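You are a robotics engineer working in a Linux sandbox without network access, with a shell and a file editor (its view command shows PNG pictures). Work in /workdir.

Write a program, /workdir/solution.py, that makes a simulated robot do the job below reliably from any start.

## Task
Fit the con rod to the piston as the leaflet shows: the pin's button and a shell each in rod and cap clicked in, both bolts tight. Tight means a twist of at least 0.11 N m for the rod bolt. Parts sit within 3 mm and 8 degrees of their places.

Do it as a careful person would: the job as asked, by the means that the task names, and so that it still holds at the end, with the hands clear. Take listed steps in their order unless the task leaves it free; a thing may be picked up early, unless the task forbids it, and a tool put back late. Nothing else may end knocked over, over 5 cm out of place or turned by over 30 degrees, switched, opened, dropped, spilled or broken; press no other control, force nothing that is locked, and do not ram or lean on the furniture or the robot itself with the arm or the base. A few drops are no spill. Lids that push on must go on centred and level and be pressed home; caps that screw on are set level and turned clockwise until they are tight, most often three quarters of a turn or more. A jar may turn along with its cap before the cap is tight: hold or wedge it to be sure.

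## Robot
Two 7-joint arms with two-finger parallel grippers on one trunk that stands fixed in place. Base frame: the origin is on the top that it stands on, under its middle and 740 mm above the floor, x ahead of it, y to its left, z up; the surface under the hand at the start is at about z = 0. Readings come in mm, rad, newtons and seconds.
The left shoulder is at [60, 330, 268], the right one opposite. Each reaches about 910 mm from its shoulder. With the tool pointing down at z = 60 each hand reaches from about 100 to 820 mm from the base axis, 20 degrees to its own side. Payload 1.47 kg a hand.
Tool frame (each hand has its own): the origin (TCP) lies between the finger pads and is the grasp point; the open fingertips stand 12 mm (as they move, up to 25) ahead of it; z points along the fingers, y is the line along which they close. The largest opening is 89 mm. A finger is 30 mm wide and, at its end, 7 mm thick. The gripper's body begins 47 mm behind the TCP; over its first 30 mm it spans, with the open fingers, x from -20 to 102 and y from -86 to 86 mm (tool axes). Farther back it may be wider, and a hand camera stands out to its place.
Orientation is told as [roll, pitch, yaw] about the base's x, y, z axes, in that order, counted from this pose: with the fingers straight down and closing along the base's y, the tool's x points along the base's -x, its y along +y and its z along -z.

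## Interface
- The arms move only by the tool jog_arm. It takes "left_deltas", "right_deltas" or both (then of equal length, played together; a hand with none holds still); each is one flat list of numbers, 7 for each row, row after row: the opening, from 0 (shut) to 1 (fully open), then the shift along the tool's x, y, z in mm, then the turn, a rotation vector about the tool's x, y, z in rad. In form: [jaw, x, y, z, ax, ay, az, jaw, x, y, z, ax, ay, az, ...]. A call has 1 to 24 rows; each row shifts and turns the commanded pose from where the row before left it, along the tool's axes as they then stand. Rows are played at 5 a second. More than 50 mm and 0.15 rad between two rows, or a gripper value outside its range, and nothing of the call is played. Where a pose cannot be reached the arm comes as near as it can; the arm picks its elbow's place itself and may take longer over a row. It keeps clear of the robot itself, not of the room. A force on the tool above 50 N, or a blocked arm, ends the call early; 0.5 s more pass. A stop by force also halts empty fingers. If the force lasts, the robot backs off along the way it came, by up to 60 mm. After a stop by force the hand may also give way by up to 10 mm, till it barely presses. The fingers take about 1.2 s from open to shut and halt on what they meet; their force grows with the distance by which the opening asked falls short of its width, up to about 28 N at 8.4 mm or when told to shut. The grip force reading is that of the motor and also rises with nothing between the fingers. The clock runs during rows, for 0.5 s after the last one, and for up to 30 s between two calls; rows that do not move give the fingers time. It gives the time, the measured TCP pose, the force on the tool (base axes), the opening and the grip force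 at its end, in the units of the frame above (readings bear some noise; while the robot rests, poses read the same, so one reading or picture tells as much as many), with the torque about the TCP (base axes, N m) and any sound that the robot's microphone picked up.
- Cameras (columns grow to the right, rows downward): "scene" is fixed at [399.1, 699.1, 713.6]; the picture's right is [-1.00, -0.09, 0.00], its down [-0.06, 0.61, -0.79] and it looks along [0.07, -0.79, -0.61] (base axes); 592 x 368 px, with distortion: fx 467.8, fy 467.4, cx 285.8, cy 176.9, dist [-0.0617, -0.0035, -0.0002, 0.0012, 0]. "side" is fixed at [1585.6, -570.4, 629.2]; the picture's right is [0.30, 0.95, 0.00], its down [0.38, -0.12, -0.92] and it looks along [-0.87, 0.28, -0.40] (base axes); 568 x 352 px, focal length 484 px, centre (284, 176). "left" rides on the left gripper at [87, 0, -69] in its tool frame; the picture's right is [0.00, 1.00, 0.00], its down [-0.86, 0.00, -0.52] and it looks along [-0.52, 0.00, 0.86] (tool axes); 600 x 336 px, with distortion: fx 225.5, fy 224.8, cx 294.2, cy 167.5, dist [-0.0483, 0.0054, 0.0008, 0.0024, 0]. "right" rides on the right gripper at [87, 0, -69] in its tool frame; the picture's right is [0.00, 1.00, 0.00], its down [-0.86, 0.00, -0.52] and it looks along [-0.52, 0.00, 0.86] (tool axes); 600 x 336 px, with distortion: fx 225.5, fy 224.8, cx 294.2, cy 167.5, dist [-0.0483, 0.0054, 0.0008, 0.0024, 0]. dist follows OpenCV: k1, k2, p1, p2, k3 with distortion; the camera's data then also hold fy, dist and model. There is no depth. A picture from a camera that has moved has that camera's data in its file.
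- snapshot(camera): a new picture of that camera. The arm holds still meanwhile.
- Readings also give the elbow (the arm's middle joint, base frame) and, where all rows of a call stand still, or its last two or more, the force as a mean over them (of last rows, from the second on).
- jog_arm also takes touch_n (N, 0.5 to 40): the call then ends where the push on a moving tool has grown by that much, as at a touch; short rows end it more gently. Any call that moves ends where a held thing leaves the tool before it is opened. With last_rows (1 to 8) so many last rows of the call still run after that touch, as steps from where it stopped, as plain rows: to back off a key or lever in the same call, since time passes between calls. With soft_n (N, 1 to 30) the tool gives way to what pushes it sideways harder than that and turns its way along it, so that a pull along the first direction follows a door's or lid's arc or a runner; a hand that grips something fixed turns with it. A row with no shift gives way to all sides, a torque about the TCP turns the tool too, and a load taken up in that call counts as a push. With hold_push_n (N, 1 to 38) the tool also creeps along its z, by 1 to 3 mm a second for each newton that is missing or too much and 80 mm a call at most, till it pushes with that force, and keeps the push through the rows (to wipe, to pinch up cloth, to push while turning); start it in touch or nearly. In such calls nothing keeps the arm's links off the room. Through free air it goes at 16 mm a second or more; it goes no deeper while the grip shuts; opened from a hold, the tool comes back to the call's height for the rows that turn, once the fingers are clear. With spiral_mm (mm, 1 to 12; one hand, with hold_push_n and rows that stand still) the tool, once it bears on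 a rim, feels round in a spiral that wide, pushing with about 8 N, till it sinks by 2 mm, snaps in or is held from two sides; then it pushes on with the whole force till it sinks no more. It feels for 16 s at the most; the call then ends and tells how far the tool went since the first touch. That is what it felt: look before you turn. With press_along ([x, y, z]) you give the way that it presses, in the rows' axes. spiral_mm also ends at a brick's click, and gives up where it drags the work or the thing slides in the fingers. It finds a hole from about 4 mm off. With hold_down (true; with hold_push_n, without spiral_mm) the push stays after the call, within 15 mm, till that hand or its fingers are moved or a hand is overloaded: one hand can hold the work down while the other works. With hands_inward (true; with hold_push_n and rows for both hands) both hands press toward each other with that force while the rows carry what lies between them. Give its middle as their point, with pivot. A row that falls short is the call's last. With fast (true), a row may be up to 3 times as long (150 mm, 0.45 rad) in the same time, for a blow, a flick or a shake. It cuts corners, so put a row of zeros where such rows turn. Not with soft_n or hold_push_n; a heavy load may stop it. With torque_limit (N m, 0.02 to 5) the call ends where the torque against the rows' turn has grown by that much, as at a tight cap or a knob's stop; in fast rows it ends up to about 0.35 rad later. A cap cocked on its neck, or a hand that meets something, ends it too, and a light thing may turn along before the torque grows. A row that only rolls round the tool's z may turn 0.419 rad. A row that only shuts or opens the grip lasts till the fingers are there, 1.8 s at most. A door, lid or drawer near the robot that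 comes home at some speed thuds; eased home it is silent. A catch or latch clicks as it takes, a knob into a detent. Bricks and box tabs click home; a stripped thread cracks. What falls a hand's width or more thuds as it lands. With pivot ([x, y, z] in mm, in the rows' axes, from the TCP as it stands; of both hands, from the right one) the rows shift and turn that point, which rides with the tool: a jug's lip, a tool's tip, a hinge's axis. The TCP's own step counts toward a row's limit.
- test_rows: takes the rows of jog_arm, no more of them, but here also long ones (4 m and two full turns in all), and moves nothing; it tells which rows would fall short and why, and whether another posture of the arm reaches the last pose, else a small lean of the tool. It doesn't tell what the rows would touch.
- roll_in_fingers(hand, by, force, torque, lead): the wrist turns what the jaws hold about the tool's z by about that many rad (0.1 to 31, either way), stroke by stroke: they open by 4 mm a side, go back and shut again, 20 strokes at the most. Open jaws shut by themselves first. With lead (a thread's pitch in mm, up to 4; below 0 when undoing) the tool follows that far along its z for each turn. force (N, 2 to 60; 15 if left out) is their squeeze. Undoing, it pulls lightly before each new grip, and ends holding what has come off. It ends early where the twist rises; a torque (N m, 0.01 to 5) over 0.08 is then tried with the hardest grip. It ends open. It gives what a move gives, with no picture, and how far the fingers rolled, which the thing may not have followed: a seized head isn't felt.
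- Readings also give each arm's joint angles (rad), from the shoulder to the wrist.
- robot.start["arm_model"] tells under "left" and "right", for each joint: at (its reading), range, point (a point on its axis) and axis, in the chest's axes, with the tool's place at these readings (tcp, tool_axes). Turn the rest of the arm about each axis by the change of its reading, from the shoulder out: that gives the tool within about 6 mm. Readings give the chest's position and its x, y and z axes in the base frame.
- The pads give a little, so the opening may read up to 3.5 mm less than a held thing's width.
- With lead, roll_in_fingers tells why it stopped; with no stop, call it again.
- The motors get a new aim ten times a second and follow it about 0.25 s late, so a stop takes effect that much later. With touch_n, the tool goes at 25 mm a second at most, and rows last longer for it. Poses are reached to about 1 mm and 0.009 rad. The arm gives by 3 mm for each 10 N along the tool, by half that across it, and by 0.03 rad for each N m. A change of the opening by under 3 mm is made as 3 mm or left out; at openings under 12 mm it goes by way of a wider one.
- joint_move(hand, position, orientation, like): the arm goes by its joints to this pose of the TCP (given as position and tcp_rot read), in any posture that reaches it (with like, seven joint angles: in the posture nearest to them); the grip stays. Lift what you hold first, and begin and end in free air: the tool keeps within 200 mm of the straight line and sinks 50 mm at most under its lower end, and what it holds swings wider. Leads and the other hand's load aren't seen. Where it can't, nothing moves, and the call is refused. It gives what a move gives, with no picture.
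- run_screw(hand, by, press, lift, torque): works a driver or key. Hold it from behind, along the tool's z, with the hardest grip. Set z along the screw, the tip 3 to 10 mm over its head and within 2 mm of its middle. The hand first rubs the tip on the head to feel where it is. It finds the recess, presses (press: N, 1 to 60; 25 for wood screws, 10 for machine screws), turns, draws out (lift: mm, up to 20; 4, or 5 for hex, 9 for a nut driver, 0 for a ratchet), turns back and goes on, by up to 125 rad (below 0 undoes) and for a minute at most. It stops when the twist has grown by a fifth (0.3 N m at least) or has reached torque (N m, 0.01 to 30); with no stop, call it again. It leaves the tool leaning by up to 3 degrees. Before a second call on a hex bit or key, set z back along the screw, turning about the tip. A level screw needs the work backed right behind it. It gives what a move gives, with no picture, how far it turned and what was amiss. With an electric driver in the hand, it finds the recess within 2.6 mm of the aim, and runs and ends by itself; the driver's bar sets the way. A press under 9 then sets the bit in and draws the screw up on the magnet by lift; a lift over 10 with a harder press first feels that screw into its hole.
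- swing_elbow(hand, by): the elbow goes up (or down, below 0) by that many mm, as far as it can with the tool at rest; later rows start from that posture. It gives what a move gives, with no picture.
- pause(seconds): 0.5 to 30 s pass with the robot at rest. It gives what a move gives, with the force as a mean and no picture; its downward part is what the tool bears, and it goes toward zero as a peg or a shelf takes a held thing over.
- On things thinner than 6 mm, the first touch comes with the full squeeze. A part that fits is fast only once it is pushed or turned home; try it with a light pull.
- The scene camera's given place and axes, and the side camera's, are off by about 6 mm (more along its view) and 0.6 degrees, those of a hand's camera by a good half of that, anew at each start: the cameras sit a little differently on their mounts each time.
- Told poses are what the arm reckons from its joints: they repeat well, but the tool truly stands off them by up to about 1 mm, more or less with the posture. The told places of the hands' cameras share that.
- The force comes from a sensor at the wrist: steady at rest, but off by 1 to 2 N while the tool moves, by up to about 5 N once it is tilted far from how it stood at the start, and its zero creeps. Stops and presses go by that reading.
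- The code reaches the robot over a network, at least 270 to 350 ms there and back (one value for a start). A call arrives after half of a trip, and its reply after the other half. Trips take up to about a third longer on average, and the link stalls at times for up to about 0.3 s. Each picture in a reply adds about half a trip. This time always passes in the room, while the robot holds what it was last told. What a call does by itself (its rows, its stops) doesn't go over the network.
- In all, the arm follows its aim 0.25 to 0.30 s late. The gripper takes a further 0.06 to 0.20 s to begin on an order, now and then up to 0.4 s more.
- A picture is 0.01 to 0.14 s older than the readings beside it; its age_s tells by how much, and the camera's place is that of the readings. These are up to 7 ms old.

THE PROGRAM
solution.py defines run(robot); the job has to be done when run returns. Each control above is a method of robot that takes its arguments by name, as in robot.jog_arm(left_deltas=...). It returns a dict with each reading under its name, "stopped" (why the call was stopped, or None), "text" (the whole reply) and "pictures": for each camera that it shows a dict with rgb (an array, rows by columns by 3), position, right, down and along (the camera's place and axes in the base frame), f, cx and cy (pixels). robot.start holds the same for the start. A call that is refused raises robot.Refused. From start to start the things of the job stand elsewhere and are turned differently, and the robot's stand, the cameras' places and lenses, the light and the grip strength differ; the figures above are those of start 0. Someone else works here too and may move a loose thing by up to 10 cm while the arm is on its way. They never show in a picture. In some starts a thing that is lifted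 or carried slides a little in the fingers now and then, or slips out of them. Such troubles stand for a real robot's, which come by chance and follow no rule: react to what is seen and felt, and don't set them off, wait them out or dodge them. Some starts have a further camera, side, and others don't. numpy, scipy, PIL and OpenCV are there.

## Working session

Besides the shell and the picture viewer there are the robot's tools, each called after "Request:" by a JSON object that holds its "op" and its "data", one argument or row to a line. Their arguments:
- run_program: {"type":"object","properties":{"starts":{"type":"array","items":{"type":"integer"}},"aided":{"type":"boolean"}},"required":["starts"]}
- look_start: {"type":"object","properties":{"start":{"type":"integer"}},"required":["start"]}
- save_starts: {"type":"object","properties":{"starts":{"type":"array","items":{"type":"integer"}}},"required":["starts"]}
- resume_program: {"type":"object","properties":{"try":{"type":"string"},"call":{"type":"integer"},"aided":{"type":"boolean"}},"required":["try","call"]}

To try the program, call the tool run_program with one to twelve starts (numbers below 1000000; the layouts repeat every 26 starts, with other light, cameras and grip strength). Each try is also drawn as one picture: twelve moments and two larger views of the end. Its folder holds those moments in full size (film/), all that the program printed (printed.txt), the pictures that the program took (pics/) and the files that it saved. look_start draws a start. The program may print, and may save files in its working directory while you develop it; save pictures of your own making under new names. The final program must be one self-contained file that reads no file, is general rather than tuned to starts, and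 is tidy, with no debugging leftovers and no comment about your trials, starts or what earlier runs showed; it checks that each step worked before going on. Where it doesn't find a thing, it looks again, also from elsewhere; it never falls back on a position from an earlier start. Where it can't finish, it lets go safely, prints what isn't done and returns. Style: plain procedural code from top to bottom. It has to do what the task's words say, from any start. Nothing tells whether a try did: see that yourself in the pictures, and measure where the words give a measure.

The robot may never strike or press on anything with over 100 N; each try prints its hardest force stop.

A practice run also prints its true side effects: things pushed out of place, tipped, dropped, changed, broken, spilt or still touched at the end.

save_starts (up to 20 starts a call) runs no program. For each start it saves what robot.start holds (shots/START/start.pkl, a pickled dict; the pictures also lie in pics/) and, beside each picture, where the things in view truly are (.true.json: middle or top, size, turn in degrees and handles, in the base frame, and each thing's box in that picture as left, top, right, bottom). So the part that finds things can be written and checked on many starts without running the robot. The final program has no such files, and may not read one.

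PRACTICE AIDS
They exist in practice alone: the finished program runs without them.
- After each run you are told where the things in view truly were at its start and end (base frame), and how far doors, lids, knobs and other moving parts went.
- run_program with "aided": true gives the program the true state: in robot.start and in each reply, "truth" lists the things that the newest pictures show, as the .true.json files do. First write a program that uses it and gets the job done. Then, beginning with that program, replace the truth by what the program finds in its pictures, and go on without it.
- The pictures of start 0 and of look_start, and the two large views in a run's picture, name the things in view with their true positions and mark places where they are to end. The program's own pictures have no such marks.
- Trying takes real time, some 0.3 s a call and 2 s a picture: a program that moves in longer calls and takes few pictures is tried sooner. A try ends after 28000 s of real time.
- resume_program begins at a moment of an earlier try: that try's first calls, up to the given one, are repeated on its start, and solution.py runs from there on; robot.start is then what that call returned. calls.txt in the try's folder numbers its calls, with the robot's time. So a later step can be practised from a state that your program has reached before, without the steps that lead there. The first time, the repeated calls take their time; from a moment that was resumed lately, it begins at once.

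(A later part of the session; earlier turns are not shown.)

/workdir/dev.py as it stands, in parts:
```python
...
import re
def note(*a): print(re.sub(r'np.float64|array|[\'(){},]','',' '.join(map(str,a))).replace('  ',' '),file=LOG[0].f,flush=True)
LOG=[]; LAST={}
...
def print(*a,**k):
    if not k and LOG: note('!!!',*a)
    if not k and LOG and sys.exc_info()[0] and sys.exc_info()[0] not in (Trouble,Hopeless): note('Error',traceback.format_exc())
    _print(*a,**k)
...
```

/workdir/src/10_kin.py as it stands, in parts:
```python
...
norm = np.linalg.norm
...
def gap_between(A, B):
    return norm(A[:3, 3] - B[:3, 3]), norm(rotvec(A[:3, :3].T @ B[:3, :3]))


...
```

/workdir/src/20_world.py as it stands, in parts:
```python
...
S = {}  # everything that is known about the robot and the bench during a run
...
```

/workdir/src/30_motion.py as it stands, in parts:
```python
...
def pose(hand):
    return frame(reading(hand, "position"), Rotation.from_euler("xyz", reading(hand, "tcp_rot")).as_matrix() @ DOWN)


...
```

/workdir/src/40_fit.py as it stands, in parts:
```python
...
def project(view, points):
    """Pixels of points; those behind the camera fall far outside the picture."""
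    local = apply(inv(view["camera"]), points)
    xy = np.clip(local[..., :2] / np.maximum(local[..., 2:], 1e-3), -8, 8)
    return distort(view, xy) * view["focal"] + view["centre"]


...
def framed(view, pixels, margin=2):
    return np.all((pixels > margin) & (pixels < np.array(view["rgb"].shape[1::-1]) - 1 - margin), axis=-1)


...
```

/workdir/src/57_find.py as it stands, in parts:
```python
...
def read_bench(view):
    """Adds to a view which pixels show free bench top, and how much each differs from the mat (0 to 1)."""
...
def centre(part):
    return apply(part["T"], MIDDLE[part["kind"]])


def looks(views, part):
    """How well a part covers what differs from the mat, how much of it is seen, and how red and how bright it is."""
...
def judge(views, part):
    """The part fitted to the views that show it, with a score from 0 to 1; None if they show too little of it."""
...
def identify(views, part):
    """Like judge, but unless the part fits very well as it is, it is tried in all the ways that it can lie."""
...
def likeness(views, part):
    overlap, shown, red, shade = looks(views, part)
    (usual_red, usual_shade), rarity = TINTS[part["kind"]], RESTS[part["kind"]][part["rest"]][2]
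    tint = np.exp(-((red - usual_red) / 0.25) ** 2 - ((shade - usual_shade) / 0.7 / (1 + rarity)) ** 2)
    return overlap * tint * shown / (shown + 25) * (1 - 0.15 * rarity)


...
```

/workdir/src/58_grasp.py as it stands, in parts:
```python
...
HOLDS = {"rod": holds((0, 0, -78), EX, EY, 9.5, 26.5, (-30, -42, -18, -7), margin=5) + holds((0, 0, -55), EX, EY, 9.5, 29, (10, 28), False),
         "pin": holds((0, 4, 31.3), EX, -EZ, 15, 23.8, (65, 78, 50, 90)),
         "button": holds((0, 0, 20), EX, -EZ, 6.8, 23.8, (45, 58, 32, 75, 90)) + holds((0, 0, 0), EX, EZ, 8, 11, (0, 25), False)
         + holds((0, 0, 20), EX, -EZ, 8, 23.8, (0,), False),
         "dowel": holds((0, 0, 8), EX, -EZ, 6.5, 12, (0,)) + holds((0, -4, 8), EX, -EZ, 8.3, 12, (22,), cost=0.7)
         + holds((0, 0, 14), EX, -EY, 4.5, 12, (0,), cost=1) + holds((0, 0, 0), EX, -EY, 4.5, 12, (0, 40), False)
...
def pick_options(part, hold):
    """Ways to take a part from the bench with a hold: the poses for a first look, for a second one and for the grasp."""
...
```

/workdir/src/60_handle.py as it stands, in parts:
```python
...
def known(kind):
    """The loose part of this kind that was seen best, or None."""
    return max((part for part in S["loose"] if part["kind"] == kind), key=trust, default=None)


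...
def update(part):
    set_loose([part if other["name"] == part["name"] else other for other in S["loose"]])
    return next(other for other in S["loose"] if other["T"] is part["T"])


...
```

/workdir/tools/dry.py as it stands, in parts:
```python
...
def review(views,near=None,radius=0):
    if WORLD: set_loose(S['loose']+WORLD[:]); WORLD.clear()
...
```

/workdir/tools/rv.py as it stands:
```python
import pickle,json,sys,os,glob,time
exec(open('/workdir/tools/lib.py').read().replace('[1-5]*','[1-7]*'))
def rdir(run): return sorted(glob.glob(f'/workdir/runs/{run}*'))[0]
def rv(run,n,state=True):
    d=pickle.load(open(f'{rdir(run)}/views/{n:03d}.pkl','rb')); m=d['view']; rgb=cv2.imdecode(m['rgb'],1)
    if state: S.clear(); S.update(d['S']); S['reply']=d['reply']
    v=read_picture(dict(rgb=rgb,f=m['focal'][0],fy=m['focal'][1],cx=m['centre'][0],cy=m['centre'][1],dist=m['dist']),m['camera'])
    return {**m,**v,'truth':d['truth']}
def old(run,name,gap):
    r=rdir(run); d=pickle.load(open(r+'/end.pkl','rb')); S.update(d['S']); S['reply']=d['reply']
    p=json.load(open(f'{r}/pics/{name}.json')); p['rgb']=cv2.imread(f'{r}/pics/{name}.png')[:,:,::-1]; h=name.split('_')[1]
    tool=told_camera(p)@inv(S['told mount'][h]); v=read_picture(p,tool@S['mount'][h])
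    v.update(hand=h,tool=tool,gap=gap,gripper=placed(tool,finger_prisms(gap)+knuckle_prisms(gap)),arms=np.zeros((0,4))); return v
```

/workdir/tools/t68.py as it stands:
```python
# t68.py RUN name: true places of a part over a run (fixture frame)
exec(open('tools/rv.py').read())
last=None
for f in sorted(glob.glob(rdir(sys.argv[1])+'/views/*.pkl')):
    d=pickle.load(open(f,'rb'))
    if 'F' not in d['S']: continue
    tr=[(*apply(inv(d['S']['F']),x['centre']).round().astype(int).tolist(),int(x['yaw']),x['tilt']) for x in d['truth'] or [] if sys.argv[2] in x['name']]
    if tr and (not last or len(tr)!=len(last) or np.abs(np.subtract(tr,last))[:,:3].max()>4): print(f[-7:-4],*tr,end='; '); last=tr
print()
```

Request:
{"op": "run_program", "data": {
  "starts": [1,4,6,7,16,20,21,25],
  "aided": true
}}

```text
start 1: the program ran to its end; ended at 613 s after 297 calls; force stops 0; side effects: none; picture: runs/042_start1/film.png
truly, at the start (base frame, mm): con rod middle [628.0, -359.0, 12.0], turned 35.0 degrees; gudgeon pin middle [382.0, -71.0, 26.0], turned 135.0 degrees; rod cap middle [497.0, -486.0, 17.0], turned -173.0 degrees; ring dowel middle [520.0, -72.0, 8.0], turned 145.0 degrees; ring dowel middle [331.0, -118.0, 8.0], turned -25.0 degrees; pin button middle [428.0, -384.0, 10.0], turned 86.0 degrees; copper bearing shell middle [695.0, -688.0, 13.0], turned -157.0 degrees; bright bearing shell middle [641.0, -179.0, 13.0], turned -3.0 degrees; rod bolt middle [408.0, 50.0, 6.0], turned 0.0 degrees; rod bolt middle [512.0, -163.0, 6.0], turned 74.0 degrees; leaflet middle [347.0, -629.0, 133.0], turned 129.0 degrees; slipper piston middle [453.0, -255.0, 45.0], turned 135.0 degrees
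truly, at the end (base frame, mm): con rod middle [452.0, -255.0, 115.0], turned 135.0 degrees; gudgeon pin middle [452.0, -255.0, 53.0], turned 135.0 degrees; rod cap middle [497.0, -486.0, 17.0], turned -173.0 degrees; ring dowel middle [520.0, -72.0, 8.0], turned 145.0 degrees; ring dowel middle [331.0, -118.0, 8.0], turned -25.0 degrees; pin button middle [475.0, -232.0, 54.0], turned -45.0 degrees; copper bearing shell middle [695.0, -688.0, 13.0], turned -157.0 degrees; bright bearing shell middle [641.0, -179.0, 13.0], turned -3.0 degrees; rod bolt middle [408.0, 50.0, 6.0], turned 0.0 degrees; rod bolt middle [530.0, -118.0, 7.0], turned 51.0 degrees; leaflet middle [347.0, -629.0, 133.0], turned 129.0 degrees
the rod in the piston: the part is not where it was; trying again
the rod in the piston: the part is not where it was; trying again
the pin: the pin has left the fingers; trying again
the pin: the pin has left the fingers; trying again
the pin: the part is not where it was; trying again
the pin: the pin has left the fingers; trying again
the pin's button: the button has left the fingers; trying again
the pin's button: the part is not where it was; trying again
the pin's button: the part is not where it was; trying again
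the pin's button: the button has left the fingers; trying again
Stopped: test ends. Not done: setting the piston as it stood, the first dowel, the second dowel, the shell in the rod, the shell in the cap, the cap on the rod, the first bolt, the second bolt, tightening the first bolt, tightening the second bolt

start 4: the program ran to its end; ended at 537 s after 284 calls; force stops 0; side effects: none; picture: runs/042_start4/film.png
truly, at the start (base frame, mm): con rod middle [627.0, -265.0, 12.0], turned 58.0 degrees; gudgeon pin middle [312.0, 0.0, 26.0], turned 135.0 degrees; rod cap middle [466.0, -349.0, 17.0], turned -53.0 degrees; ring dowel middle [268.0, 85.0, 8.0], turned -30.0 degrees; pin button middle [167.0, 96.0, 10.0], turned 153.0 degrees; copper bearing shell middle [787.0, -306.0, 13.0], turned 143.0 degrees; bright bearing shell middle [534.0, -111.0, 13.0], turned -131.0 degrees; rod bolt middle [79.0, 185.0, 6.0], turned -131.0 degrees; rod bolt middle [228.0, -169.0, 6.0], turned -42.0 degrees; slipper piston middle [382.0, -184.0, 45.0], turned 135.0 degrees; leaflet middle [349.0, -596.0, 133.0], turned 154.0 degrees
truly, at the end (base frame, mm): con rod middle [381.0, -184.0, 115.0], turned -45.0 degrees; gudgeon pin middle [381.0, -184.0, 53.0], turned 134.0 degrees; rod cap middle [466.0, -349.0, 17.0], turned -53.0 degrees; ring dowel middle [282.0, -204.0, 8.0], turned -140.0 degrees; ring dowel middle [268.0, 85.0, 8.0], turned -30.0 degrees; pin button middle [405.0, -162.0, 54.0], turned 134.0 degrees; copper bearing shell middle [787.0, -306.0, 13.0], turned 143.0 degrees; bright bearing shell middle [534.0, -111.0, 13.0], turned -131.0 degrees; rod bolt middle [79.0, 185.0, 6.0], turned -131.0 degrees; rod bolt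 middle [228.0, -169.0, 6.0], turned -42.0 degrees; leaflet middle [349.0, -596.0, 133.0], turned 154.0 degrees
the pin's button: the button has left the fingers; trying again
the pin's button: the part is not where it was; trying again
the pin's button: the button has left the fingers; trying again
the pin's button: the part is not where it was; trying again
Stopped: test ends. Not done: setting the piston as it stood, the first dowel, the second dowel, the shell in the rod, the shell in the cap, the cap on the rod, the first bolt, the second bolt, tightening the first bolt, tightening the second bolt

start 6: the program ran to its end; ended at 529 s after 280 calls; force stops 0; side effects: none; picture: runs/042_start6/film.png
truly, at the start (base frame, mm): con rod middle [644.0, -412.0, 12.0], turned 56.0 degrees; gudgeon pin middle [382.0, -71.0, 26.0], turned 135.0 degrees; rod cap middle [507.0, -602.0, 17.0], turned -39.0 degrees; ring dowel middle [310.0, -107.0, 8.0], turned 98.0 degrees; ring dowel middle [497.0, -136.0, 8.0], turned 121.0 degrees; pin button middle [376.0, -394.0, 10.0], turned 162.0 degrees; copper bearing shell middle [599.0, -558.0, 13.0], turned 94.0 degrees; bright bearing shell middle [637.0, -204.0, 13.0], turned -39.0 degrees; rod bolt middle [562.0, -160.0, 6.0], turned -3.0 degrees; rod bolt middle [278.0, -72.0, 6.0], turned 141.0 degrees; leaflet middle [314.0, -641.0, 133.0], turned 136.0 degrees; slipper piston middle [453.0, -255.0, 45.0], turned 135.0 degrees
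truly, at the end (base frame, mm): con rod middle [452.0, -255.0, 115.0], turned 135.0 degrees; gudgeon pin middle [452.0, -255.0, 54.0], turned -45.0 degrees; rod cap middle [507.0, -602.0, 17.0], turned -39.0 degrees; ring dowel middle [310.0, -107.0, 8.0], turned 98.0 degrees; ring dowel middle [503.0, -145.0, 8.0], turned 115.0 degrees; pin button middle [475.0, -232.0, 54.0], turned 135.0 degrees; copper bearing shell middle [599.0, -558.0, 13.0], turned 94.0 degrees; bright bearing shell middle [637.0, -204.0, 13.0], turned -39.0 degrees; rod bolt middle [562.0, -160.0, 6.0], turned -3.0 degrees; rod bolt middle [278.0, -72.0, 6.0], turned 141.0 degrees; leaflet middle [312.0, -643.0, 133.0], turned 136.0 degrees
the pin: the pin has left the fingers; trying again
the pin: the pin lay where no hand could take it; trying again
the pin: the part is not where it was; trying again
the pin: the pin has left the fingers; trying again
the pin's button: the button has left the fingers; trying again
the pin's button: the button has left the fingers; trying again
the pin's button: the part is not where it was; trying again
Stopped: test ends. Not done: setting the piston as it stood, the first dowel, the second dowel, the shell in the rod, the shell in the cap, the cap on the rod, the first bolt, the second bolt, tightening the first bolt, tightening the second bolt

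start 7: the program ran to its end; ended at 1129 s after 555 calls; force stops 0; side effects: none; picture: runs/042_start7/film.png
truly, at the start (base frame, mm): con rod middle [726.0, -318.0, 12.0], turned 41.0 degrees; gudgeon pin middle [382.0, -71.0, 26.0], turned 135.0 degrees; rod cap middle [550.0, -409.0, 17.0], turned 70.0 degrees; ring dowel middle [262.0, -200.0, 8.0], turned 0.0 degrees; ring dowel middle [448.0, -29.0, 8.0], turned -77.0 degrees; pin button middle [349.0, -311.0, 10.0], turned 3.0 degrees; copper bearing shell middle [772.0, -511.0, 13.0], turned -52.0 degrees; bright bearing shell middle [363.0, -436.0, 13.0], turned 3.0 degrees; rod bolt middle [270.0, 103.0, 6.0], turned 36.0 degrees; rod bolt middle [188.0, 8.0, 6.0], turned -122.0 degrees; slipper piston middle [453.0, -255.0, 45.0], turned 135.0 degrees; leaflet middle [363.0, -703.0, 133.0], turned 127.0 degrees
truly, at the end (base frame, mm): con rod middle [453.0, -254.0, 115.0], turned 134.0 degrees; gudgeon pin middle [452.0, -255.0, 53.0], turned 135.0 degrees; rod cap middle [532.0, -471.0, 17.0], turned 69.0 degrees; ring dowel middle [262.0, -200.0, 8.0], turned 0.0 degrees; ring dowel middle [448.0, -29.0, 8.0], turned -77.0 degrees; pin button middle [475.0, -232.0, 54.0], turned -45.0 degrees; copper bearing shell middle [772.0, -511.0, 13.0], turned -52.0 degrees; bright bearing shell middle [360.0, -435.0, 12.0], turned -2.0 degrees; rod bolt middle [270.0, 103.0, 6.0], turned 36.0 degrees; rod bolt middle [188.0, 8.0, 6.0], turned -122.0 degrees; leaflet middle [361.0, -704.0, 133.0], turned 127.0 degrees
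the pin's button: the button has left the fingers; trying again
the pin's button: the part is not where it was; trying again
the pin's button: the button lay where no hand could take it; trying again
the pin's button: the button lay where no hand could take it; trying again
the pin's button: the button lay where no hand could take it; trying again
the pin's button: the part is not where it was; trying again
the pin's button: the part is not where it was; trying again
the pin's button: the part is not where it was; trying again
the pin's button: the part is not where it was; trying again
the pin's button: the part is not where it was; trying again
the pin's button: the part is not where it was; trying again
the pin's button: the button lay where no hand could take it; trying again
the pin's button: the part is not where it was; trying again
the pin's button: the button has left the fingers; trying again
the pin's button: the part is not where it was; trying again
Stopped: test ends. Not done: setting the piston as it stood, the first dowel, the second dowel, the shell in the rod, the shell in the cap, the cap on the rod, the first bolt, the second bolt, tightening the first bolt, tightening the second bolt

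start 16: the program ran to its end; ended at 685 s after 343 calls; force stops 0; side effects: none; picture: runs/042_start16/film.png
truly, at the start (base frame, mm): con rod middle [650.0, -245.0, 12.0], turned 11.0 degrees; gudgeon pin middle [312.0, 0.0, 26.0], turned 135.0 degrees; rod cap middle [462.0, -333.0, 17.0], turned -38.0 degrees; ring dowel middle [514.0, -21.0, 8.0], turned 128.0 degrees; ring dowel middle [375.0, 72.0, 8.0], turned 172.0 degrees; pin button middle [340.0, -53.0, 10.0], turned -163.0 degrees; copper bearing shell middle [678.0, -428.0, 13.0], turned -19.0 degrees; bright bearing shell middle [506.0, -196.0, 13.0], turned 37.0 degrees; rod bolt middle [124.0, -233.0, 7.0], turned 18.0 degrees; rod bolt middle [300.0, -268.0, 6.0], turned -153.0 degrees; slipper piston middle [382.0, -184.0, 45.0], turned 135.0 degrees; leaflet middle [288.0, -600.0, 133.0], turned 151.0 degrees
truly, at the end (base frame, mm): con rod middle [381.0, -184.0, 115.0], turned -45.0 degrees; gudgeon pin middle [381.0, -184.0, 53.0], turned -46.0 degrees; rod cap middle [462.0, -333.0, 17.0], turned -38.0 degrees; ring dowel middle [514.0, -21.0, 8.0], turned 128.0 degrees; ring dowel middle [375.0, 72.0, 8.0], turned 172.0 degrees; pin button middle [404.0, -161.0, 54.0], turned -45.0 degrees; copper bearing shell middle [678.0, -428.0, 13.0], turned -19.0 degrees; bright bearing shell middle [506.0, -196.0, 13.0], turned 37.0 degrees; rod bolt middle [124.0, -233.0, 7.0], turned 18.0 degrees; rod bolt middle [300.0, -268.0, 6.0], turned -153.0 degrees; leaflet middle [288.0, -600.0, 133.0], turned 151.0 degrees
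the pin: the pin has left the fingers; trying again
the pin: the pin has left the fingers; trying again
the pin's button: the button has left the fingers; trying again
the pin's button: the part is not where it was; trying again
the pin's button: the button lay where no hand could take it; trying again
the pin's button: the part is not where it was; trying again
the pin's button: the button has left the fingers; trying again
Stopped: test ends. Not done: setting the piston as it stood, the first dowel, the second dowel, the shell in the rod, the shell in the cap, the cap on the rod, the first bolt, the second bolt, tightening the first bolt, tightening the second bolt

start 20: the program ran to its end; ended at 625 s after 314 calls; force stops 0; side effects: none; picture: runs/042_start20/film.png
truly, at the start (base frame, mm): con rod middle [712.0, -301.0, 12.0], turned 75.0 degrees; gudgeon pin middle [382.0, -71.0, 26.0], turned 135.0 degrees; rod cap middle [608.0, -207.0, 17.0], turned -170.0 degrees; ring dowel middle [463.0, -120.0, 8.0], turned -96.0 degrees; ring dowel middle [546.0, -135.0, 8.0], turned -47.0 degrees; pin button middle [539.0, -384.0, 10.0], turned -171.0 degrees; copper bearing shell middle [758.0, -501.0, 13.0], turned 174.0 degrees; bright bearing shell middle [524.0, -499.0, 13.0], turned -27.0 degrees; rod bolt middle [162.0, 39.0, 6.0], turned 123.0 degrees; rod bolt middle [308.0, -282.0, 6.0], turned 150.0 degrees; slipper piston middle [453.0, -255.0, 45.0], turned 135.0 degrees; leaflet middle [457.0, -681.0, 133.0], turned 124.0 degrees
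truly, at the end (base frame, mm): con rod middle [452.0, -255.0, 115.0], turned 135.0 degrees; gudgeon pin middle [452.0, -255.0, 53.0], turned -45.0 degrees; rod cap middle [608.0, -207.0, 17.0], turned -170.0 degrees; ring dowel middle [493.0, 15.0, 8.0], turned -43.0 degrees; ring dowel middle [546.0, -135.0, 8.0], turned -47.0 degrees; pin button middle [475.0, -232.0, 54.0], turned -45.0 degrees; copper bearing shell middle [758.0, -501.0, 13.0], turned 174.0 degrees; bright bearing shell middle [524.0, -499.0, 13.0], turned -27.0 degrees; rod bolt middle [162.0, 39.0, 6.0], turned 123.0 degrees; rod bolt middle [308.0, -282.0, 6.0], turned 150.0 degrees
the pin: the pin has left the fingers; trying again
the pin: the pin has left the fingers; trying again
the pin's button: the button is not where it was; trying again
the pin's button: the button has left the fingers; trying again
the pin's button: the part is not where it was; trying again
the pin's button: the button has left the fingers; trying again
the pin's button: the part is not where it was; trying again
Stopped: test ends. Not done: setting the piston as it stood, the first dowel, the second dowel, the shell in the rod, the shell in the cap, the cap on the rod, the first bolt, the second bolt, tightening the first bolt, tightening the second bolt

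start 21: the program ran to its end; ended at 403 s after 202 calls; force stops 0; side effects: none; picture: runs/042_start21/film.png
truly, at the start (base frame, mm): con rod middle [40.0, 494.0, 12.0], turned -157.0 degrees; gudgeon pin middle [130.0, 71.0, 26.0], turned -90.0 degrees; rod cap middle [324.0, 370.0, 17.0], turned 56.0 degrees; ring dowel middle [342.0, 216.0, 8.0], turned 91.0 degrees; pin button middle [468.0, 114.0, 10.0], turned 16.0 degrees; copper bearing shell middle [242.0, 458.0, 13.0], turned 12.0 degrees; bright bearing shell middle [115.0, 764.0, 13.0], turned -116.0 degrees; rod bolt middle [16.0, 234.0, 6.0], turned -160.0 degrees; rod bolt middle [267.0, 122.0, 6.0], turned 131.0 degrees; slipper piston middle [210.0, 250.0, 45.0], turned -90.0 degrees
truly, at the end (base frame, mm): con rod middle [40.0, 494.0, 12.0], turned -157.0 degrees; gudgeon pin middle [130.0, 71.0, 26.0], turned -90.0 degrees; rod cap middle [324.0, 370.0, 17.0], turned 56.0 degrees; ring dowel middle [75.0, -47.0, 8.0], turned -147.0 degrees; pin button middle [468.0, 114.0, 10.0], turned 16.0 degrees; copper bearing shell middle [242.0, 458.0, 13.0], turned 12.0 degrees; bright bearing shell middle [115.0, 764.0, 13.0], turned -116.0 degrees; rod bolt middle [16.0, 234.0, 6.0], turned -160.0 degrees; rod bolt middle [267.0, 122.0, 6.0], turned 131.0 degrees
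the rod in the piston: the part is not where it was; trying again
the rod in the piston: the part is not where it was; trying again
the rod in the piston: the part is not where it was; trying again
the rod in the piston: the part is not where it was; trying again
Stopped: the rod is nowhere to be seen. Not done: the rod in the piston, getting at the piston's bore, the pin, the pin's button, setting the piston as it stood, the first dowel, the second dowel, the shell in the rod, the shell in the cap, the cap on the rod, the first bolt, the second bolt, tightening the first bolt, tightening the second bolt

start 25: the program ran to its end; ended at 979 s after 504 calls; force stops 0; side effects: none; picture: runs/042_start25/film.png
truly, at the start (base frame, mm): con rod middle [712.0, -304.0, 12.0], turned 42.0 degrees; gudgeon pin middle [382.0, -71.0, 26.0], turned 135.0 degrees; rod cap middle [317.0, -314.0, 17.0], turned 159.0 degrees; ring dowel middle [598.0, -183.0, 8.0], turned -88.0 degrees; ring dowel middle [515.0, -188.0, 8.0], turned 166.0 degrees; pin button middle [370.0, -137.0, 10.0], turned -148.0 degrees; copper bearing shell middle [754.0, -541.0, 13.0], turned 171.0 degrees; bright bearing shell middle [652.0, -596.0, 13.0], turned 167.0 degrees; rod bolt middle [358.0, -187.0, 6.0], turned 128.0 degrees; rod bolt middle [180.0, 4.0, 6.0], turned -47.0 degrees; leaflet middle [423.0, -645.0, 133.0], turned 147.0 degrees; slipper piston middle [453.0, -255.0, 45.0], turned 135.0 degrees
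truly, at the end (base frame, mm): con rod middle [453.0, -254.0, 115.0], turned 135.0 degrees; gudgeon pin middle [554.0, -206.0, 12.0], turned -54.0 degrees; rod cap middle [317.0, -314.0, 17.0], turned 159.0 degrees; ring dowel middle [598.0, -183.0, 8.0], turned -88.0 degrees; ring dowel middle [510.0, -187.0, 8.0], turned 158.0 degrees; pin button middle [370.0, -137.0, 10.0], turned -148.0 degrees; copper bearing shell middle [754.0, -541.0, 13.0], turned 171.0 degrees; bright bearing shell middle [652.0, -596.0, 13.0], turned 167.0 degrees; rod bolt middle [358.0, -187.0, 6.0], turned 128.0 degrees; rod bolt middle [180.0, 4.0, 6.0], turned -47.0 degrees; leaflet middle [422.0, -662.0, 133.0], turned 152.0 degrees
the rod in the piston: the rod has left the fingers; trying again
the pin: the pin has left the fingers; trying again
the pin: the part is not where it was; trying again
the pin: the pin has left the fingers; trying again
the pin: the part is not where it was; trying again
the pin: the part is not where it was; trying again
the pin: the part is not where it was; trying again
the pin: the part is not where it was; trying again
the pin: the part is not where it was; trying again
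the pin: the part is not where it was; trying again
the pin: the part is not where it was; trying again
the pin: the part is not where it was; trying again
the pin: the part is not where it was; trying again
the pin: the pin lay where no hand could take it; trying again
the pin: the pin lay where no hand could take it; trying again
the pin: the pin lay where no hand could take it; trying again
the pin: the pin lay where no hand could take it; trying again
the pin: the pin lay where no hand could take it; trying again
the pin: the pin lay where no hand could take it; trying again
the pin: the pin lay where no hand could take it; trying again
the pin: the pin lay where no hand could take it; trying again
Stopped: it failed too often. Not done: the pin, the pin's button, setting the piston as it stood, the first dowel, the second dowel, the shell in the rod, the shell in the cap, the cap on the rod, the first bolt, the second bolt, tightening the first bolt, tightening the second bolt
```

```bash
cd /workdir && grep -v REFUSED runs/042_start21/log.txt | grep -E "#|=====|!!!|snap" | cut -c1-170 | head -50; echo; grep -E "#|=====|!!!|snap" runs/042_start1/log.txt | cut -c1-170 | head -32
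```

```text
3 snapshot left
5 snapshot left
8 snapshot right
10 snapshot right
15 snapshot left
19 snapshot left
25 snapshot left
31 snapshot left
40 snapshot right
43 snapshot right
  # review [cap0 45 bol0 42 but0 45 rod0 28 cop0 35 bri0 33 pin0 26 bol0 26 dow0 33 dow0 22] 77s
===== 0 the rod in the piston call 43 116s
50 snapshot left
  # review [pin1 33 cap0 25 bol0 25 bol0 25 cop0 25 bri0 25 but0 25 dow0 25 dow0 22] 
!!! the rod in the piston: the part is not where it was; trying again
57 snapshot left
  # review [bol0 38 rod0 37 cap0 25 bol0 25 cop0 25 bri0 25 but0 25 dow0 25 dow0 22] 
63 snapshot left
  # review [pin0 34 cap0 25 bol0 25 bol0 25 cop0 25 bri0 25 but0 25 dow0 25 dow0 22] 
!!! the rod in the piston: the part is not where it was; trying again
71 snapshot left
  # review [bol0 35 cop0 29 rod0 38 cap0 25 bol0 25 bri0 25 but0 25 dow0 25 dow0 22] 
78 snapshot left
  # review [pin1 32 cap0 25 bol0 25 bol0 25 cop0 25 bri0 25 but0 25 dow0 25 dow0 22] 
!!! the rod in the piston: the part is not where it was; trying again
83 snapshot left
  # review [cop0 55 pin1 35 cap0 25 bol0 25 bol0 25 bri0 25 but0 25 dow0 25 dow0 22] 
90 snapshot left
  # review [cap0 48 cop0 46 bri0 36 bol0 25 bol0 25 but0 25 rod0 35 dow0 25 dow0 22] 
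94 snapshot left
  # review [pin0 31 cap0 25 bol0 25 bol0 25 cop0 25 bri0 25 but0 25 dow0 25 dow0 22] 
!!! the rod in the piston: the part is not where it was; trying again
102 snapshot left
  # review [bol0 39 pin1 36 cap0 25 bol0 25 cop0 25 bri0 25 but0 25 dow0 25 dow0 22] 
105 snapshot left
  # review [cop0 29 bol0 25 bol0 25 bri0 25 but0 25 dow0 25 rod0 41 dow0 22] 
107 snapshot left
  # review [cop0 48 bol0 25 bol0 25 but0 25 dow0 25 dow0 22 bri0 15 rod0 35] 3s
114 snapshot left
  # review [bol0 36 cap0 32 bol0 25 but0 25 dow0 25 cop0 18 dow0 22 bri0 15 rod0 25] 
120 snapshot left
  # review [cap0 49 cop0 47 bol0 25 bol0 25 but0 25 dow0 25 dow0 22 rod0 39 bri0 13] 
122 snapshot left
  # review [cap0 47 cop0 46 bol0 29 bol0 25 dow0 28 but0 25 pin1 19 dow0 22 bri0 13] 
127 snapshot left
  # review [cap0 25 bol0 25 bol0 25 cop0 25 but0 25 pin1 19 bri0 18 dow0 25 dow0 22] 
130 snapshot left
  # review [bri0 48 cap0 25 bol0 25 bol0 25 cop0 25 but0 25 pin1 19 dow0 25 dow0 22] 
137 snapshot left
  # review [bol0 46 bol0 45 pin0 41 cap0 25 bri0 25 cop0 25 but0 25 dow0 25 dow0 16] 

3 snapshot left
5 snapshot left
8 snapshot right
10 snapshot right
16 snapshot left
23 snapshot right
26 snapshot right
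30 snapshot right
35 snapshot right
45 snapshot right
  # review [rod0 46 bol0 58 bol0 57 cap0 50 bri0 47 pin0 45 cop0 44 but0 45 dow0 35 dow0 33] 96s
===== 0 the rod in the piston call 45 146s
53 snapshot right
  # review [pin1 36 cap0 25 bol0 25 bol0 25 bri0 25 cop0 25 but0 25 dow0 25 dow0 25] 
!!! the rod in the piston: the part is not where it was; trying again
56 snapshot right
  # review [cap0 58 bol0 53 bri0 52 rod0 46 but0 48 bol0 25 cop0 25 dow0 25 dow0 25] 
59 snapshot right
  # review [pin1 33 cap0 25 bol0 25 bol0 25 bri0 25 cop0 25 but0 25 dow0 25 dow0 25] 
!!! the rod in the piston: the part is not where it was; trying again
63 snapshot right
  # review [bol0 65 bri0 63 cap0 37 rod0 48 but0 40 bol0 25 cop0 25 dow0 25 dow0 25] 
68 snapshot right
  # review [cap0 25 bol0 25 bol0 25 bri0 25 cop0 25 rod0 44 but0 25 dow0 25 dow0 25] 
  # identify rod 0 0.43 [ 628. -358.  12.] [-0.1 0.1 -0.1] TRUE [ 0.1 -0.8 0.2] tilt 90/90 [0.5 0.58 0.18 0.18] 
70 snapshot right
  # identify rod 0 0.25 [ 628. -358.  12.] [ 0.2 0.1 -0. ] TRUE [-0.1 -0.9 0.3] tilt 90/90 [0.33 0.39 0.13 0.13] 
75 snapshot right
  # examine rod [0.4 0.3 0.1 0.2 0.2 0.2] TRUE [-0. -0.7 -1. ] tilt 90/90 [0.58] 
  # take rod right [1] 4.4 11s
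  # fetch right 2.9 [ 0.61 0.61 -0.5 ] 16s
82 snapshot right
```

```bash
cd /workdir && cat > tools/t74.py <<'E'
# t74.py RUN n ...: view, foreground, and judge of the true-placed known parts
exec(open('/workdir/tools/rv.py').read())
ims=[]
for a in sys.argv[1:]:
    run,n=a.split(':'); v=rv(run,int(n)); read_bench(v)
    for p in S['loose']:
        if framed(v,project(v,centre(p)),0):
            j=judge([v],p); print(a,p['kind'],np.round(looks([v],p),2),j and round(j['score'],2),j and round(likeness([v],j),2))
    im=(255*(v['rgb']/255.)**.7).astype(np.uint8)[:,:,::-1]; fg=np.dstack([v['foreign']*255,v['foreign']*255,(1-v['free'])*120+v['foreign']*255]).clip(0,255).astype(np.uint8)
    ims.append(np.hstack([im,fg]))
cv2.imwrite('/workdir/v/t.png',np.vstack(ims))
E
python3 tools/t74.py 042_start21:50 042_start1:53 042_start1:68
```

```text
042_start21:50 rod [   0.77 3393.59   -0.04    0.07] 0.3 0.56
042_start21:50 copper shell [   0.77 1074.      0.42   -0.23] 0.59 0.72
042_start1:53 rod [   0.73 3274.18    0.04   -0.02] 0.37 0.61
042_start1:53 cap [   0.83 2124.     -0.01   -0.33] 0.54 0.79
042_start1:53 bright shell [   0.81 1073.     -0.01   -0.06] 0.59 0.77
042_start1:53 button [  0.8  505.     0.04   0.48] 0.5 0.71
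042_start1:68 bolt [  0.77 242.    -0.1   -0.9 ] 0.43 0.67
042_start1:68 bright shell [  0.63 448.    -0.08  -0.55] 0.16 0.26
042_start1:68 cap [   0.62 4195.61    0.01   -0.09] 0.37 0.51
042_start1:68 rod [   0.73 4533.8     0.04   -0.13] 0.44 0.69
042_start1:68 button [  0.78 404.    -0.01   0.1 ] 0.44 0.6
042_start1:68 bolt [ 0.64 64.   -0.15 -0.82] 0.33 0.47
042_start1:68 dowel [ 0.  0. -0.  0.] None None
042_start1:68 dowel [ 0.  0. -0.  0.] None None
```

View /workdir/v/t.png

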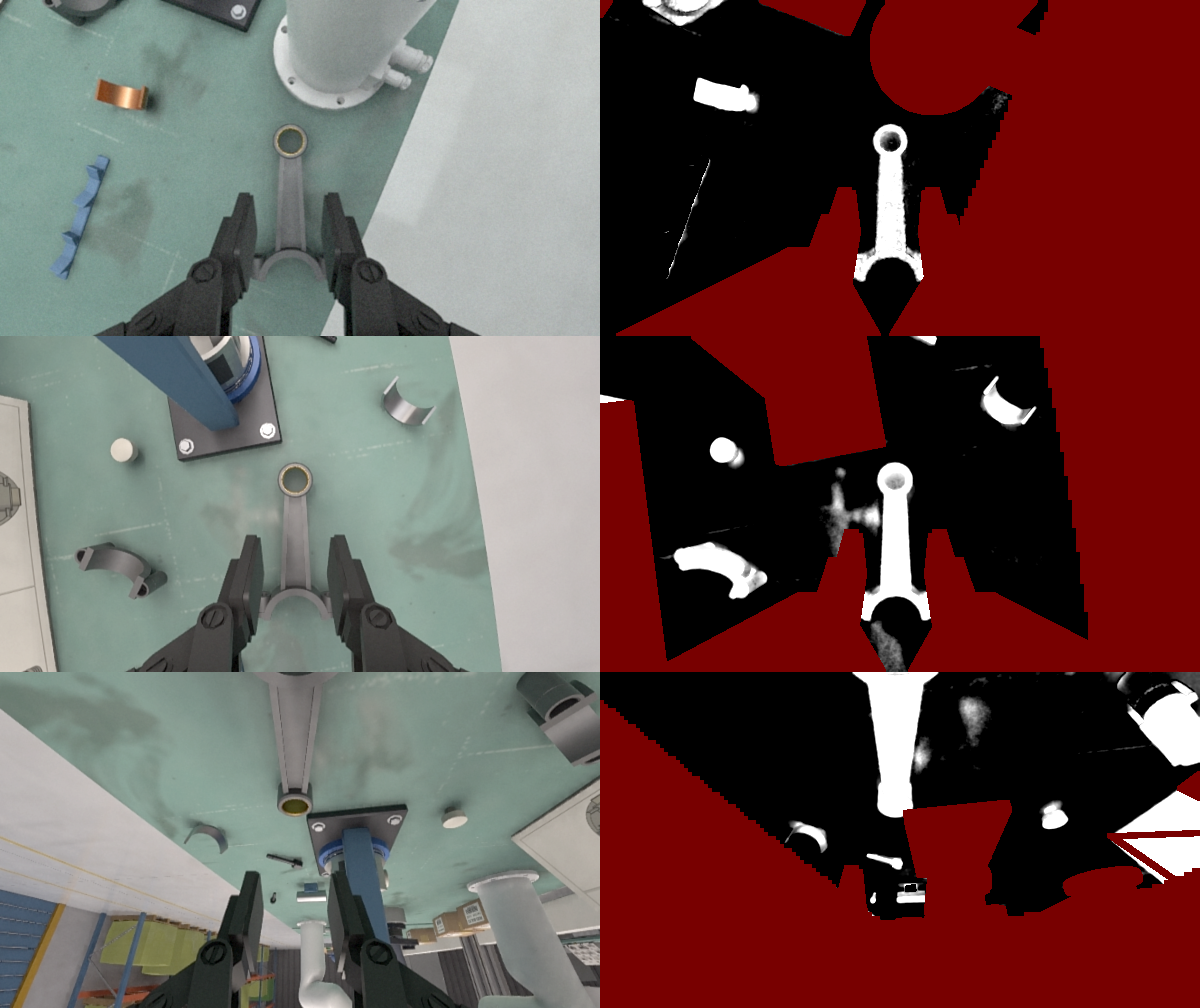

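```bash
cd /workdir && python3 tools/t68.py 042_start25 "gudgeon pin"; grep -E "#|=====|!!!|TEST" runs/042_start25/log.txt | sed -n '/===== 2/,$p' | sed -E 's/# review.*(pin[0-9] [0-9]+).*/R \1/; s/# review.*/R -/; s/; trying again| trying again//; s/!!! the pin: //' | cut -c1-130 | tr '\n' ';' | cut -c1-4200
```

```text
015 (179, -87, 26, 135, 90); 049 (180, -80, 26, 135, 90); 112 (179, -81, 54, 135, 90); 125 (-36, -84, 18, -52, 102); 147 (-35, -84, 46, -52, 102); 157 (-37, -106, 12, -54, 90); 
===== 2 the pin call 100 203s;  R pin1 20;  # identify pin 0 0.28 [382. -73. 25.] [17.3 17.2 14.7] TRUE [0.2 1.6 0.8] tilt 90/90 [0.26 0.34 0.12 0.16] ;  # identify pin 0 0.24 [382. -72. 26.] [0.1 0.5 0.6] TRUE [0.1 1.1 0.2] tilt 90/90 [0.18 0.2 0.12 0.17] ;  # examine pin [ 0.2 -0.1 0.2 0.1 0.1 0.3] TRUE [ 0.8 -0. -0.8] tilt 90/90 [0.12 0.35 0.35 0.35] ;  # take pin right [1] 0.9 11s;  # fetch right 0.2 [-0.3 -0.3 -0.9] 13s;116 jog_a r r: 4 touc: 8 [528.9 -178.1 65.7] f [-0.1 0.2 0.4] g 0.0 TEST DROP ;the pin has left the fingers;  R -;  R pin1 42;  R pin1 17;  # identify pin 3 0.21 [ 538. -221.  18.] [-0.5 -0.2 6. ] TRUE [-0.6 -0.2 0.4] tilt 102/80 [0.15 0.14 0.16 0.22] ;  # identify pin 1 0.23 [ 531. -225.  11.] [-6.5 -3.9 -6.7] TRUE [5.9 3.7 7.1] tilt 102/80 [0.18 0.19 0.13 0.14] ;the part is not where it was;  R pin1 21;  # identify pin 1 0.22 [ 534. -223.  11.] [0.1 0.1 0.1] TRUE [2.8 1.6 7.1] tilt 102/80 [0.24 0.25 0.09 0.19] ;  # identify pin 1 0.21 [ 534. -223.  11.] [-0.6 -0.6 0.6] TRUE [3.4 2.2 6.6] tilt 102/80 [0.21 0.26 0.13 0.14] ;150 jog_a r r: 2 [564.2 -199.0 82.0] f [0.6 -0.1 0.0] g 0.0 TEST DROP ;the pin has left the fingers;  R pin4 13;  R pin1 21;  # identify pin 1 0.21 [ 554. -208.  11.] [-0.1 -0.1 -0.3] TRUE [0.4 1.7 0.9] tilt 90/90 [0.1 0.14 0.14 0.16] ;the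 part is not where it was;  R pin1 25;  # identify pin 1 0.25 [ 554. -206.  12.] [-0. -0. -0.1] TRUE [-0.  0.1 0.3] tilt 90/90 [0.1 0.11 0.27 0.3 ] ;  # identify pin 1 0.24 [ 554. -206.  11.] [ 0.  0.1 -0.7] TRUE [-0.1 0.1 1. ] tilt 90/90 [0.1 0.1 0.15 0.15] ;the part is not where it was;  R pin0 31;  R pin1 22;  # identify pin 1 0.22 [ 554. -208.  11.] [-0.1 -0.1 -0.2] TRUE [-0.1 1.5 0.7] tilt 90/90 [0.1 0.09 0.17 0.17] ;the part is not where it was;  R pin0 29;  R pin1 26;  # identify pin 1 0.27 [ 554. -207.  11.] [-0.1 -0.1 -0.3] TRUE [0.1 1.4 0.8] tilt 90/90 [0.13 0.17 0.17 0.17] ;the part is not where it was;  R -;  R pin1 27;  R pin2 11;  # identify pin 2 0.11 [ 572. -196.  32.] [-0.2 0.  0. ] TRUE [-17.9 -9.8 -19.6] tilt 90/6 [0.05 0.07 0.09 0.09] ;the part is not where it was;  R pin1 33;  R pin0 25;  R pin0 25;  R pin1 20;  # identify pin 1 0.21 [ 554. -207.  11.] [-0.  0. -0.2] TRUE [-0.2 1.3 1. ] tilt 90/90 [0.1 0.09 0.15 0.16] ;the part is not where it was;  R pin0 30;  R pin0 25;  R pin0 25;  R -;  R -;  R pin0 23;  R pin1 20;  R pin1 23;  R pin1 23;  R pin5 20;  R -;the part is not where it was;  R -;  R pin5 10;  R pin5 10;  R pin5 10;  R pin5 10;  R pin0 29;  R pin5 21;  R -;the part is not where it was;  R -;  R -;  R pin1 18;  R pin0 27;  R pin0 25;  R pin5 17;  R pin5 19;  R pin4 29;  # identify pin 4 0.3 [ 222. -648.  22.] [ 0.1 -0.  0.1] TRUE [331.6 442. -10.2] tilt 90/70 [0.46 0.47 0.22 0.21] ;the part is not where it was;  # drag_clear pin [ 222. -648.  22.] ;the pin lay where no hand could take it;  R -;  R -;  R pin0 20;  # drag_clear pin [ 329. -514.  26.] ;the pin lay where no hand could take it;  R -;  R -;  R -;  R pin4 14;  # drag_clear pin [ 229. -618.  19.] ;the pin lay where no hand could take it;  R -;  R pin0 11;  R pin0 17;  R pin0 17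;  R -;  R pin0 15;  R pin0 15;  R pin0 15;  R pin5 17;  # drag_clear pin [ 647. -857.  28.] ;the pin lay where no hand could take it;  R pin0 13;  # drag_clear pin [ 633. -825.  26.] ;the pin lay where no hand could take it;  R pin5 16;  # drag_clear pin [ 641. -895.  28.] ;the pin lay where no hand could take it;  R pin1 19;  # drag_clear pin [ 636. -819.  12.] ;the pin lay where no hand could take it;  R pin0 15;  # drag_clear pin [ 636. -925.  27.] 6s;the pin lay where no hand could take it;!!! Stopped: it failed too often. Not done: the pin the pins button setting the piston as it stood the first dowel the second dowe;===== end 646s;
```

```bash
cd /workdir && awk '$1+0>=155 && $1+0<=200{print}' runs/042_start25/log.txt | grep -E "snap" | tr '\n' ' '; cat > tools/t75.py <<'E'
exec(open('/workdir/tools/rv.py').read())
run,kind=sys.argv[1:3]; ims=[]
for n in map(int,sys.argv[3:]):
    v=rv(run,n); h=v['hand']; p=known(kind); show=lambda:[(q['kind'],q['rest'],round(q['score'],2),centre(q).round().tolist()) for q in S['loose'] if norm(centre(q)-centre(p))<110]
    def near(p): 
        os_=[(np.round(gap_between(o['poses'][st],pose(h)),2).tolist(),i,st,round(o['cost'],1)) for i,hold in enumerate(HOLDS[kind]) for o in pick_options(p,hold) for st in (0,1)]
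        return sorted(os_,key=lambda e:e[0][0]+100*e[0][1])[:2]
    print(n,show(),near(p)); review([v],centre(p),130); q=known(kind); q=q and update(identify([v],q) or q); print('  ->',show(),q and near(q))
    ims.append((255*(v['rgb']/255.)**.7).astype(np.uint8)[:,:,::-1])
cv2.imwrite('/workdir/v/t.png',np.hstack(ims[:2]))
E

```

```text
157 snapshot right 164 snapshot right 168 snapshot right 170 snapshot right 173 snapshot right 176 snapshot right 180 snapshot right 184 snapshot right 191 snapshot right 194 snapshot right 198 snapshot right 
```

```bash
cd /workdir && python3 tools/t75.py 042_start25 pin 168 170 180 191 | sed 's/np.float64//g; s/\.0//g'
```

```text
168 [('dowel', 0, (0.26), [598, -184, 8]), ('pin', 1, (0.21), [554, -208, 11]), ('dowel', 0, (0.19), [510, -189, 8])] [([0.48, 0], 7, 0, (1)), ([0.48, 0], 7, 0, (1.3))]
  -> [('dowel', 0, (0.26), [598, -183, 8]), ('dowel', 0, (0.24), [510, -188, 8]), ('pin', 1, (0.25), [554, -206, 12])] [([1.66, 01], 7, 0, (1.2)), ([1.66, 01], 7, 0, (1.5))]
170 [('dowel', 0, (0.26), [598, -183, 8]), ('dowel', 0, (0.24), [510, -188, 8]), ('pin', 1, (0.25), [554, -206, 12])] [([0.32, 0], 7, 1, (1.2)), ([0.32, 0], 7, 1, (1.5))]
  -> [('dowel', 0, (0.24), [510, -188, 8]), ('dowel', 0, (0.21), [599, -182, 8]), ('pin', 1, (0.24), [554, -206, 11])] [([0.87, 0], 7, 1, (1)), ([0.87, 0], 7, 1, (1.3))]
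180 [('dowel', 0, (0.26), [598, -184, 8]), ('dowel', 0, (0.22), [510, -188, 8]), ('pin', 1, (0.22), [554, -208, 11])] [([283.57, 1.42], 6, 0, (1.5)), ([283.57, 1.42], 6, 0, (1.8))]
  -> [('pin', 0, (0.28), [539, -194, 25]), ('dowel', 0, (0.17), [513, -189, 8]), ('dowel', 0, (0.13), [600, -183, 8])] [([252.31, 1.48], 6, 0, (1.7)), ([256.6, 1.46], 2, 0, (1.5))]
191 [('dowel', 0, (0.32), [598, -184, 8]), ('dowel', 0, (0.23), [510, -189, 8]), ('pin', 1, (0.27), [554, -207, 11])] [([293.31, 0.21], 6, 0, (1.7)), ([293.31, 0.21], 6, 0, (2))]
  -> [('dowel', 0, 0.25, [598, -184, 8]), ('dowel', 0, (0.23), [510, -189, 8])] None
```

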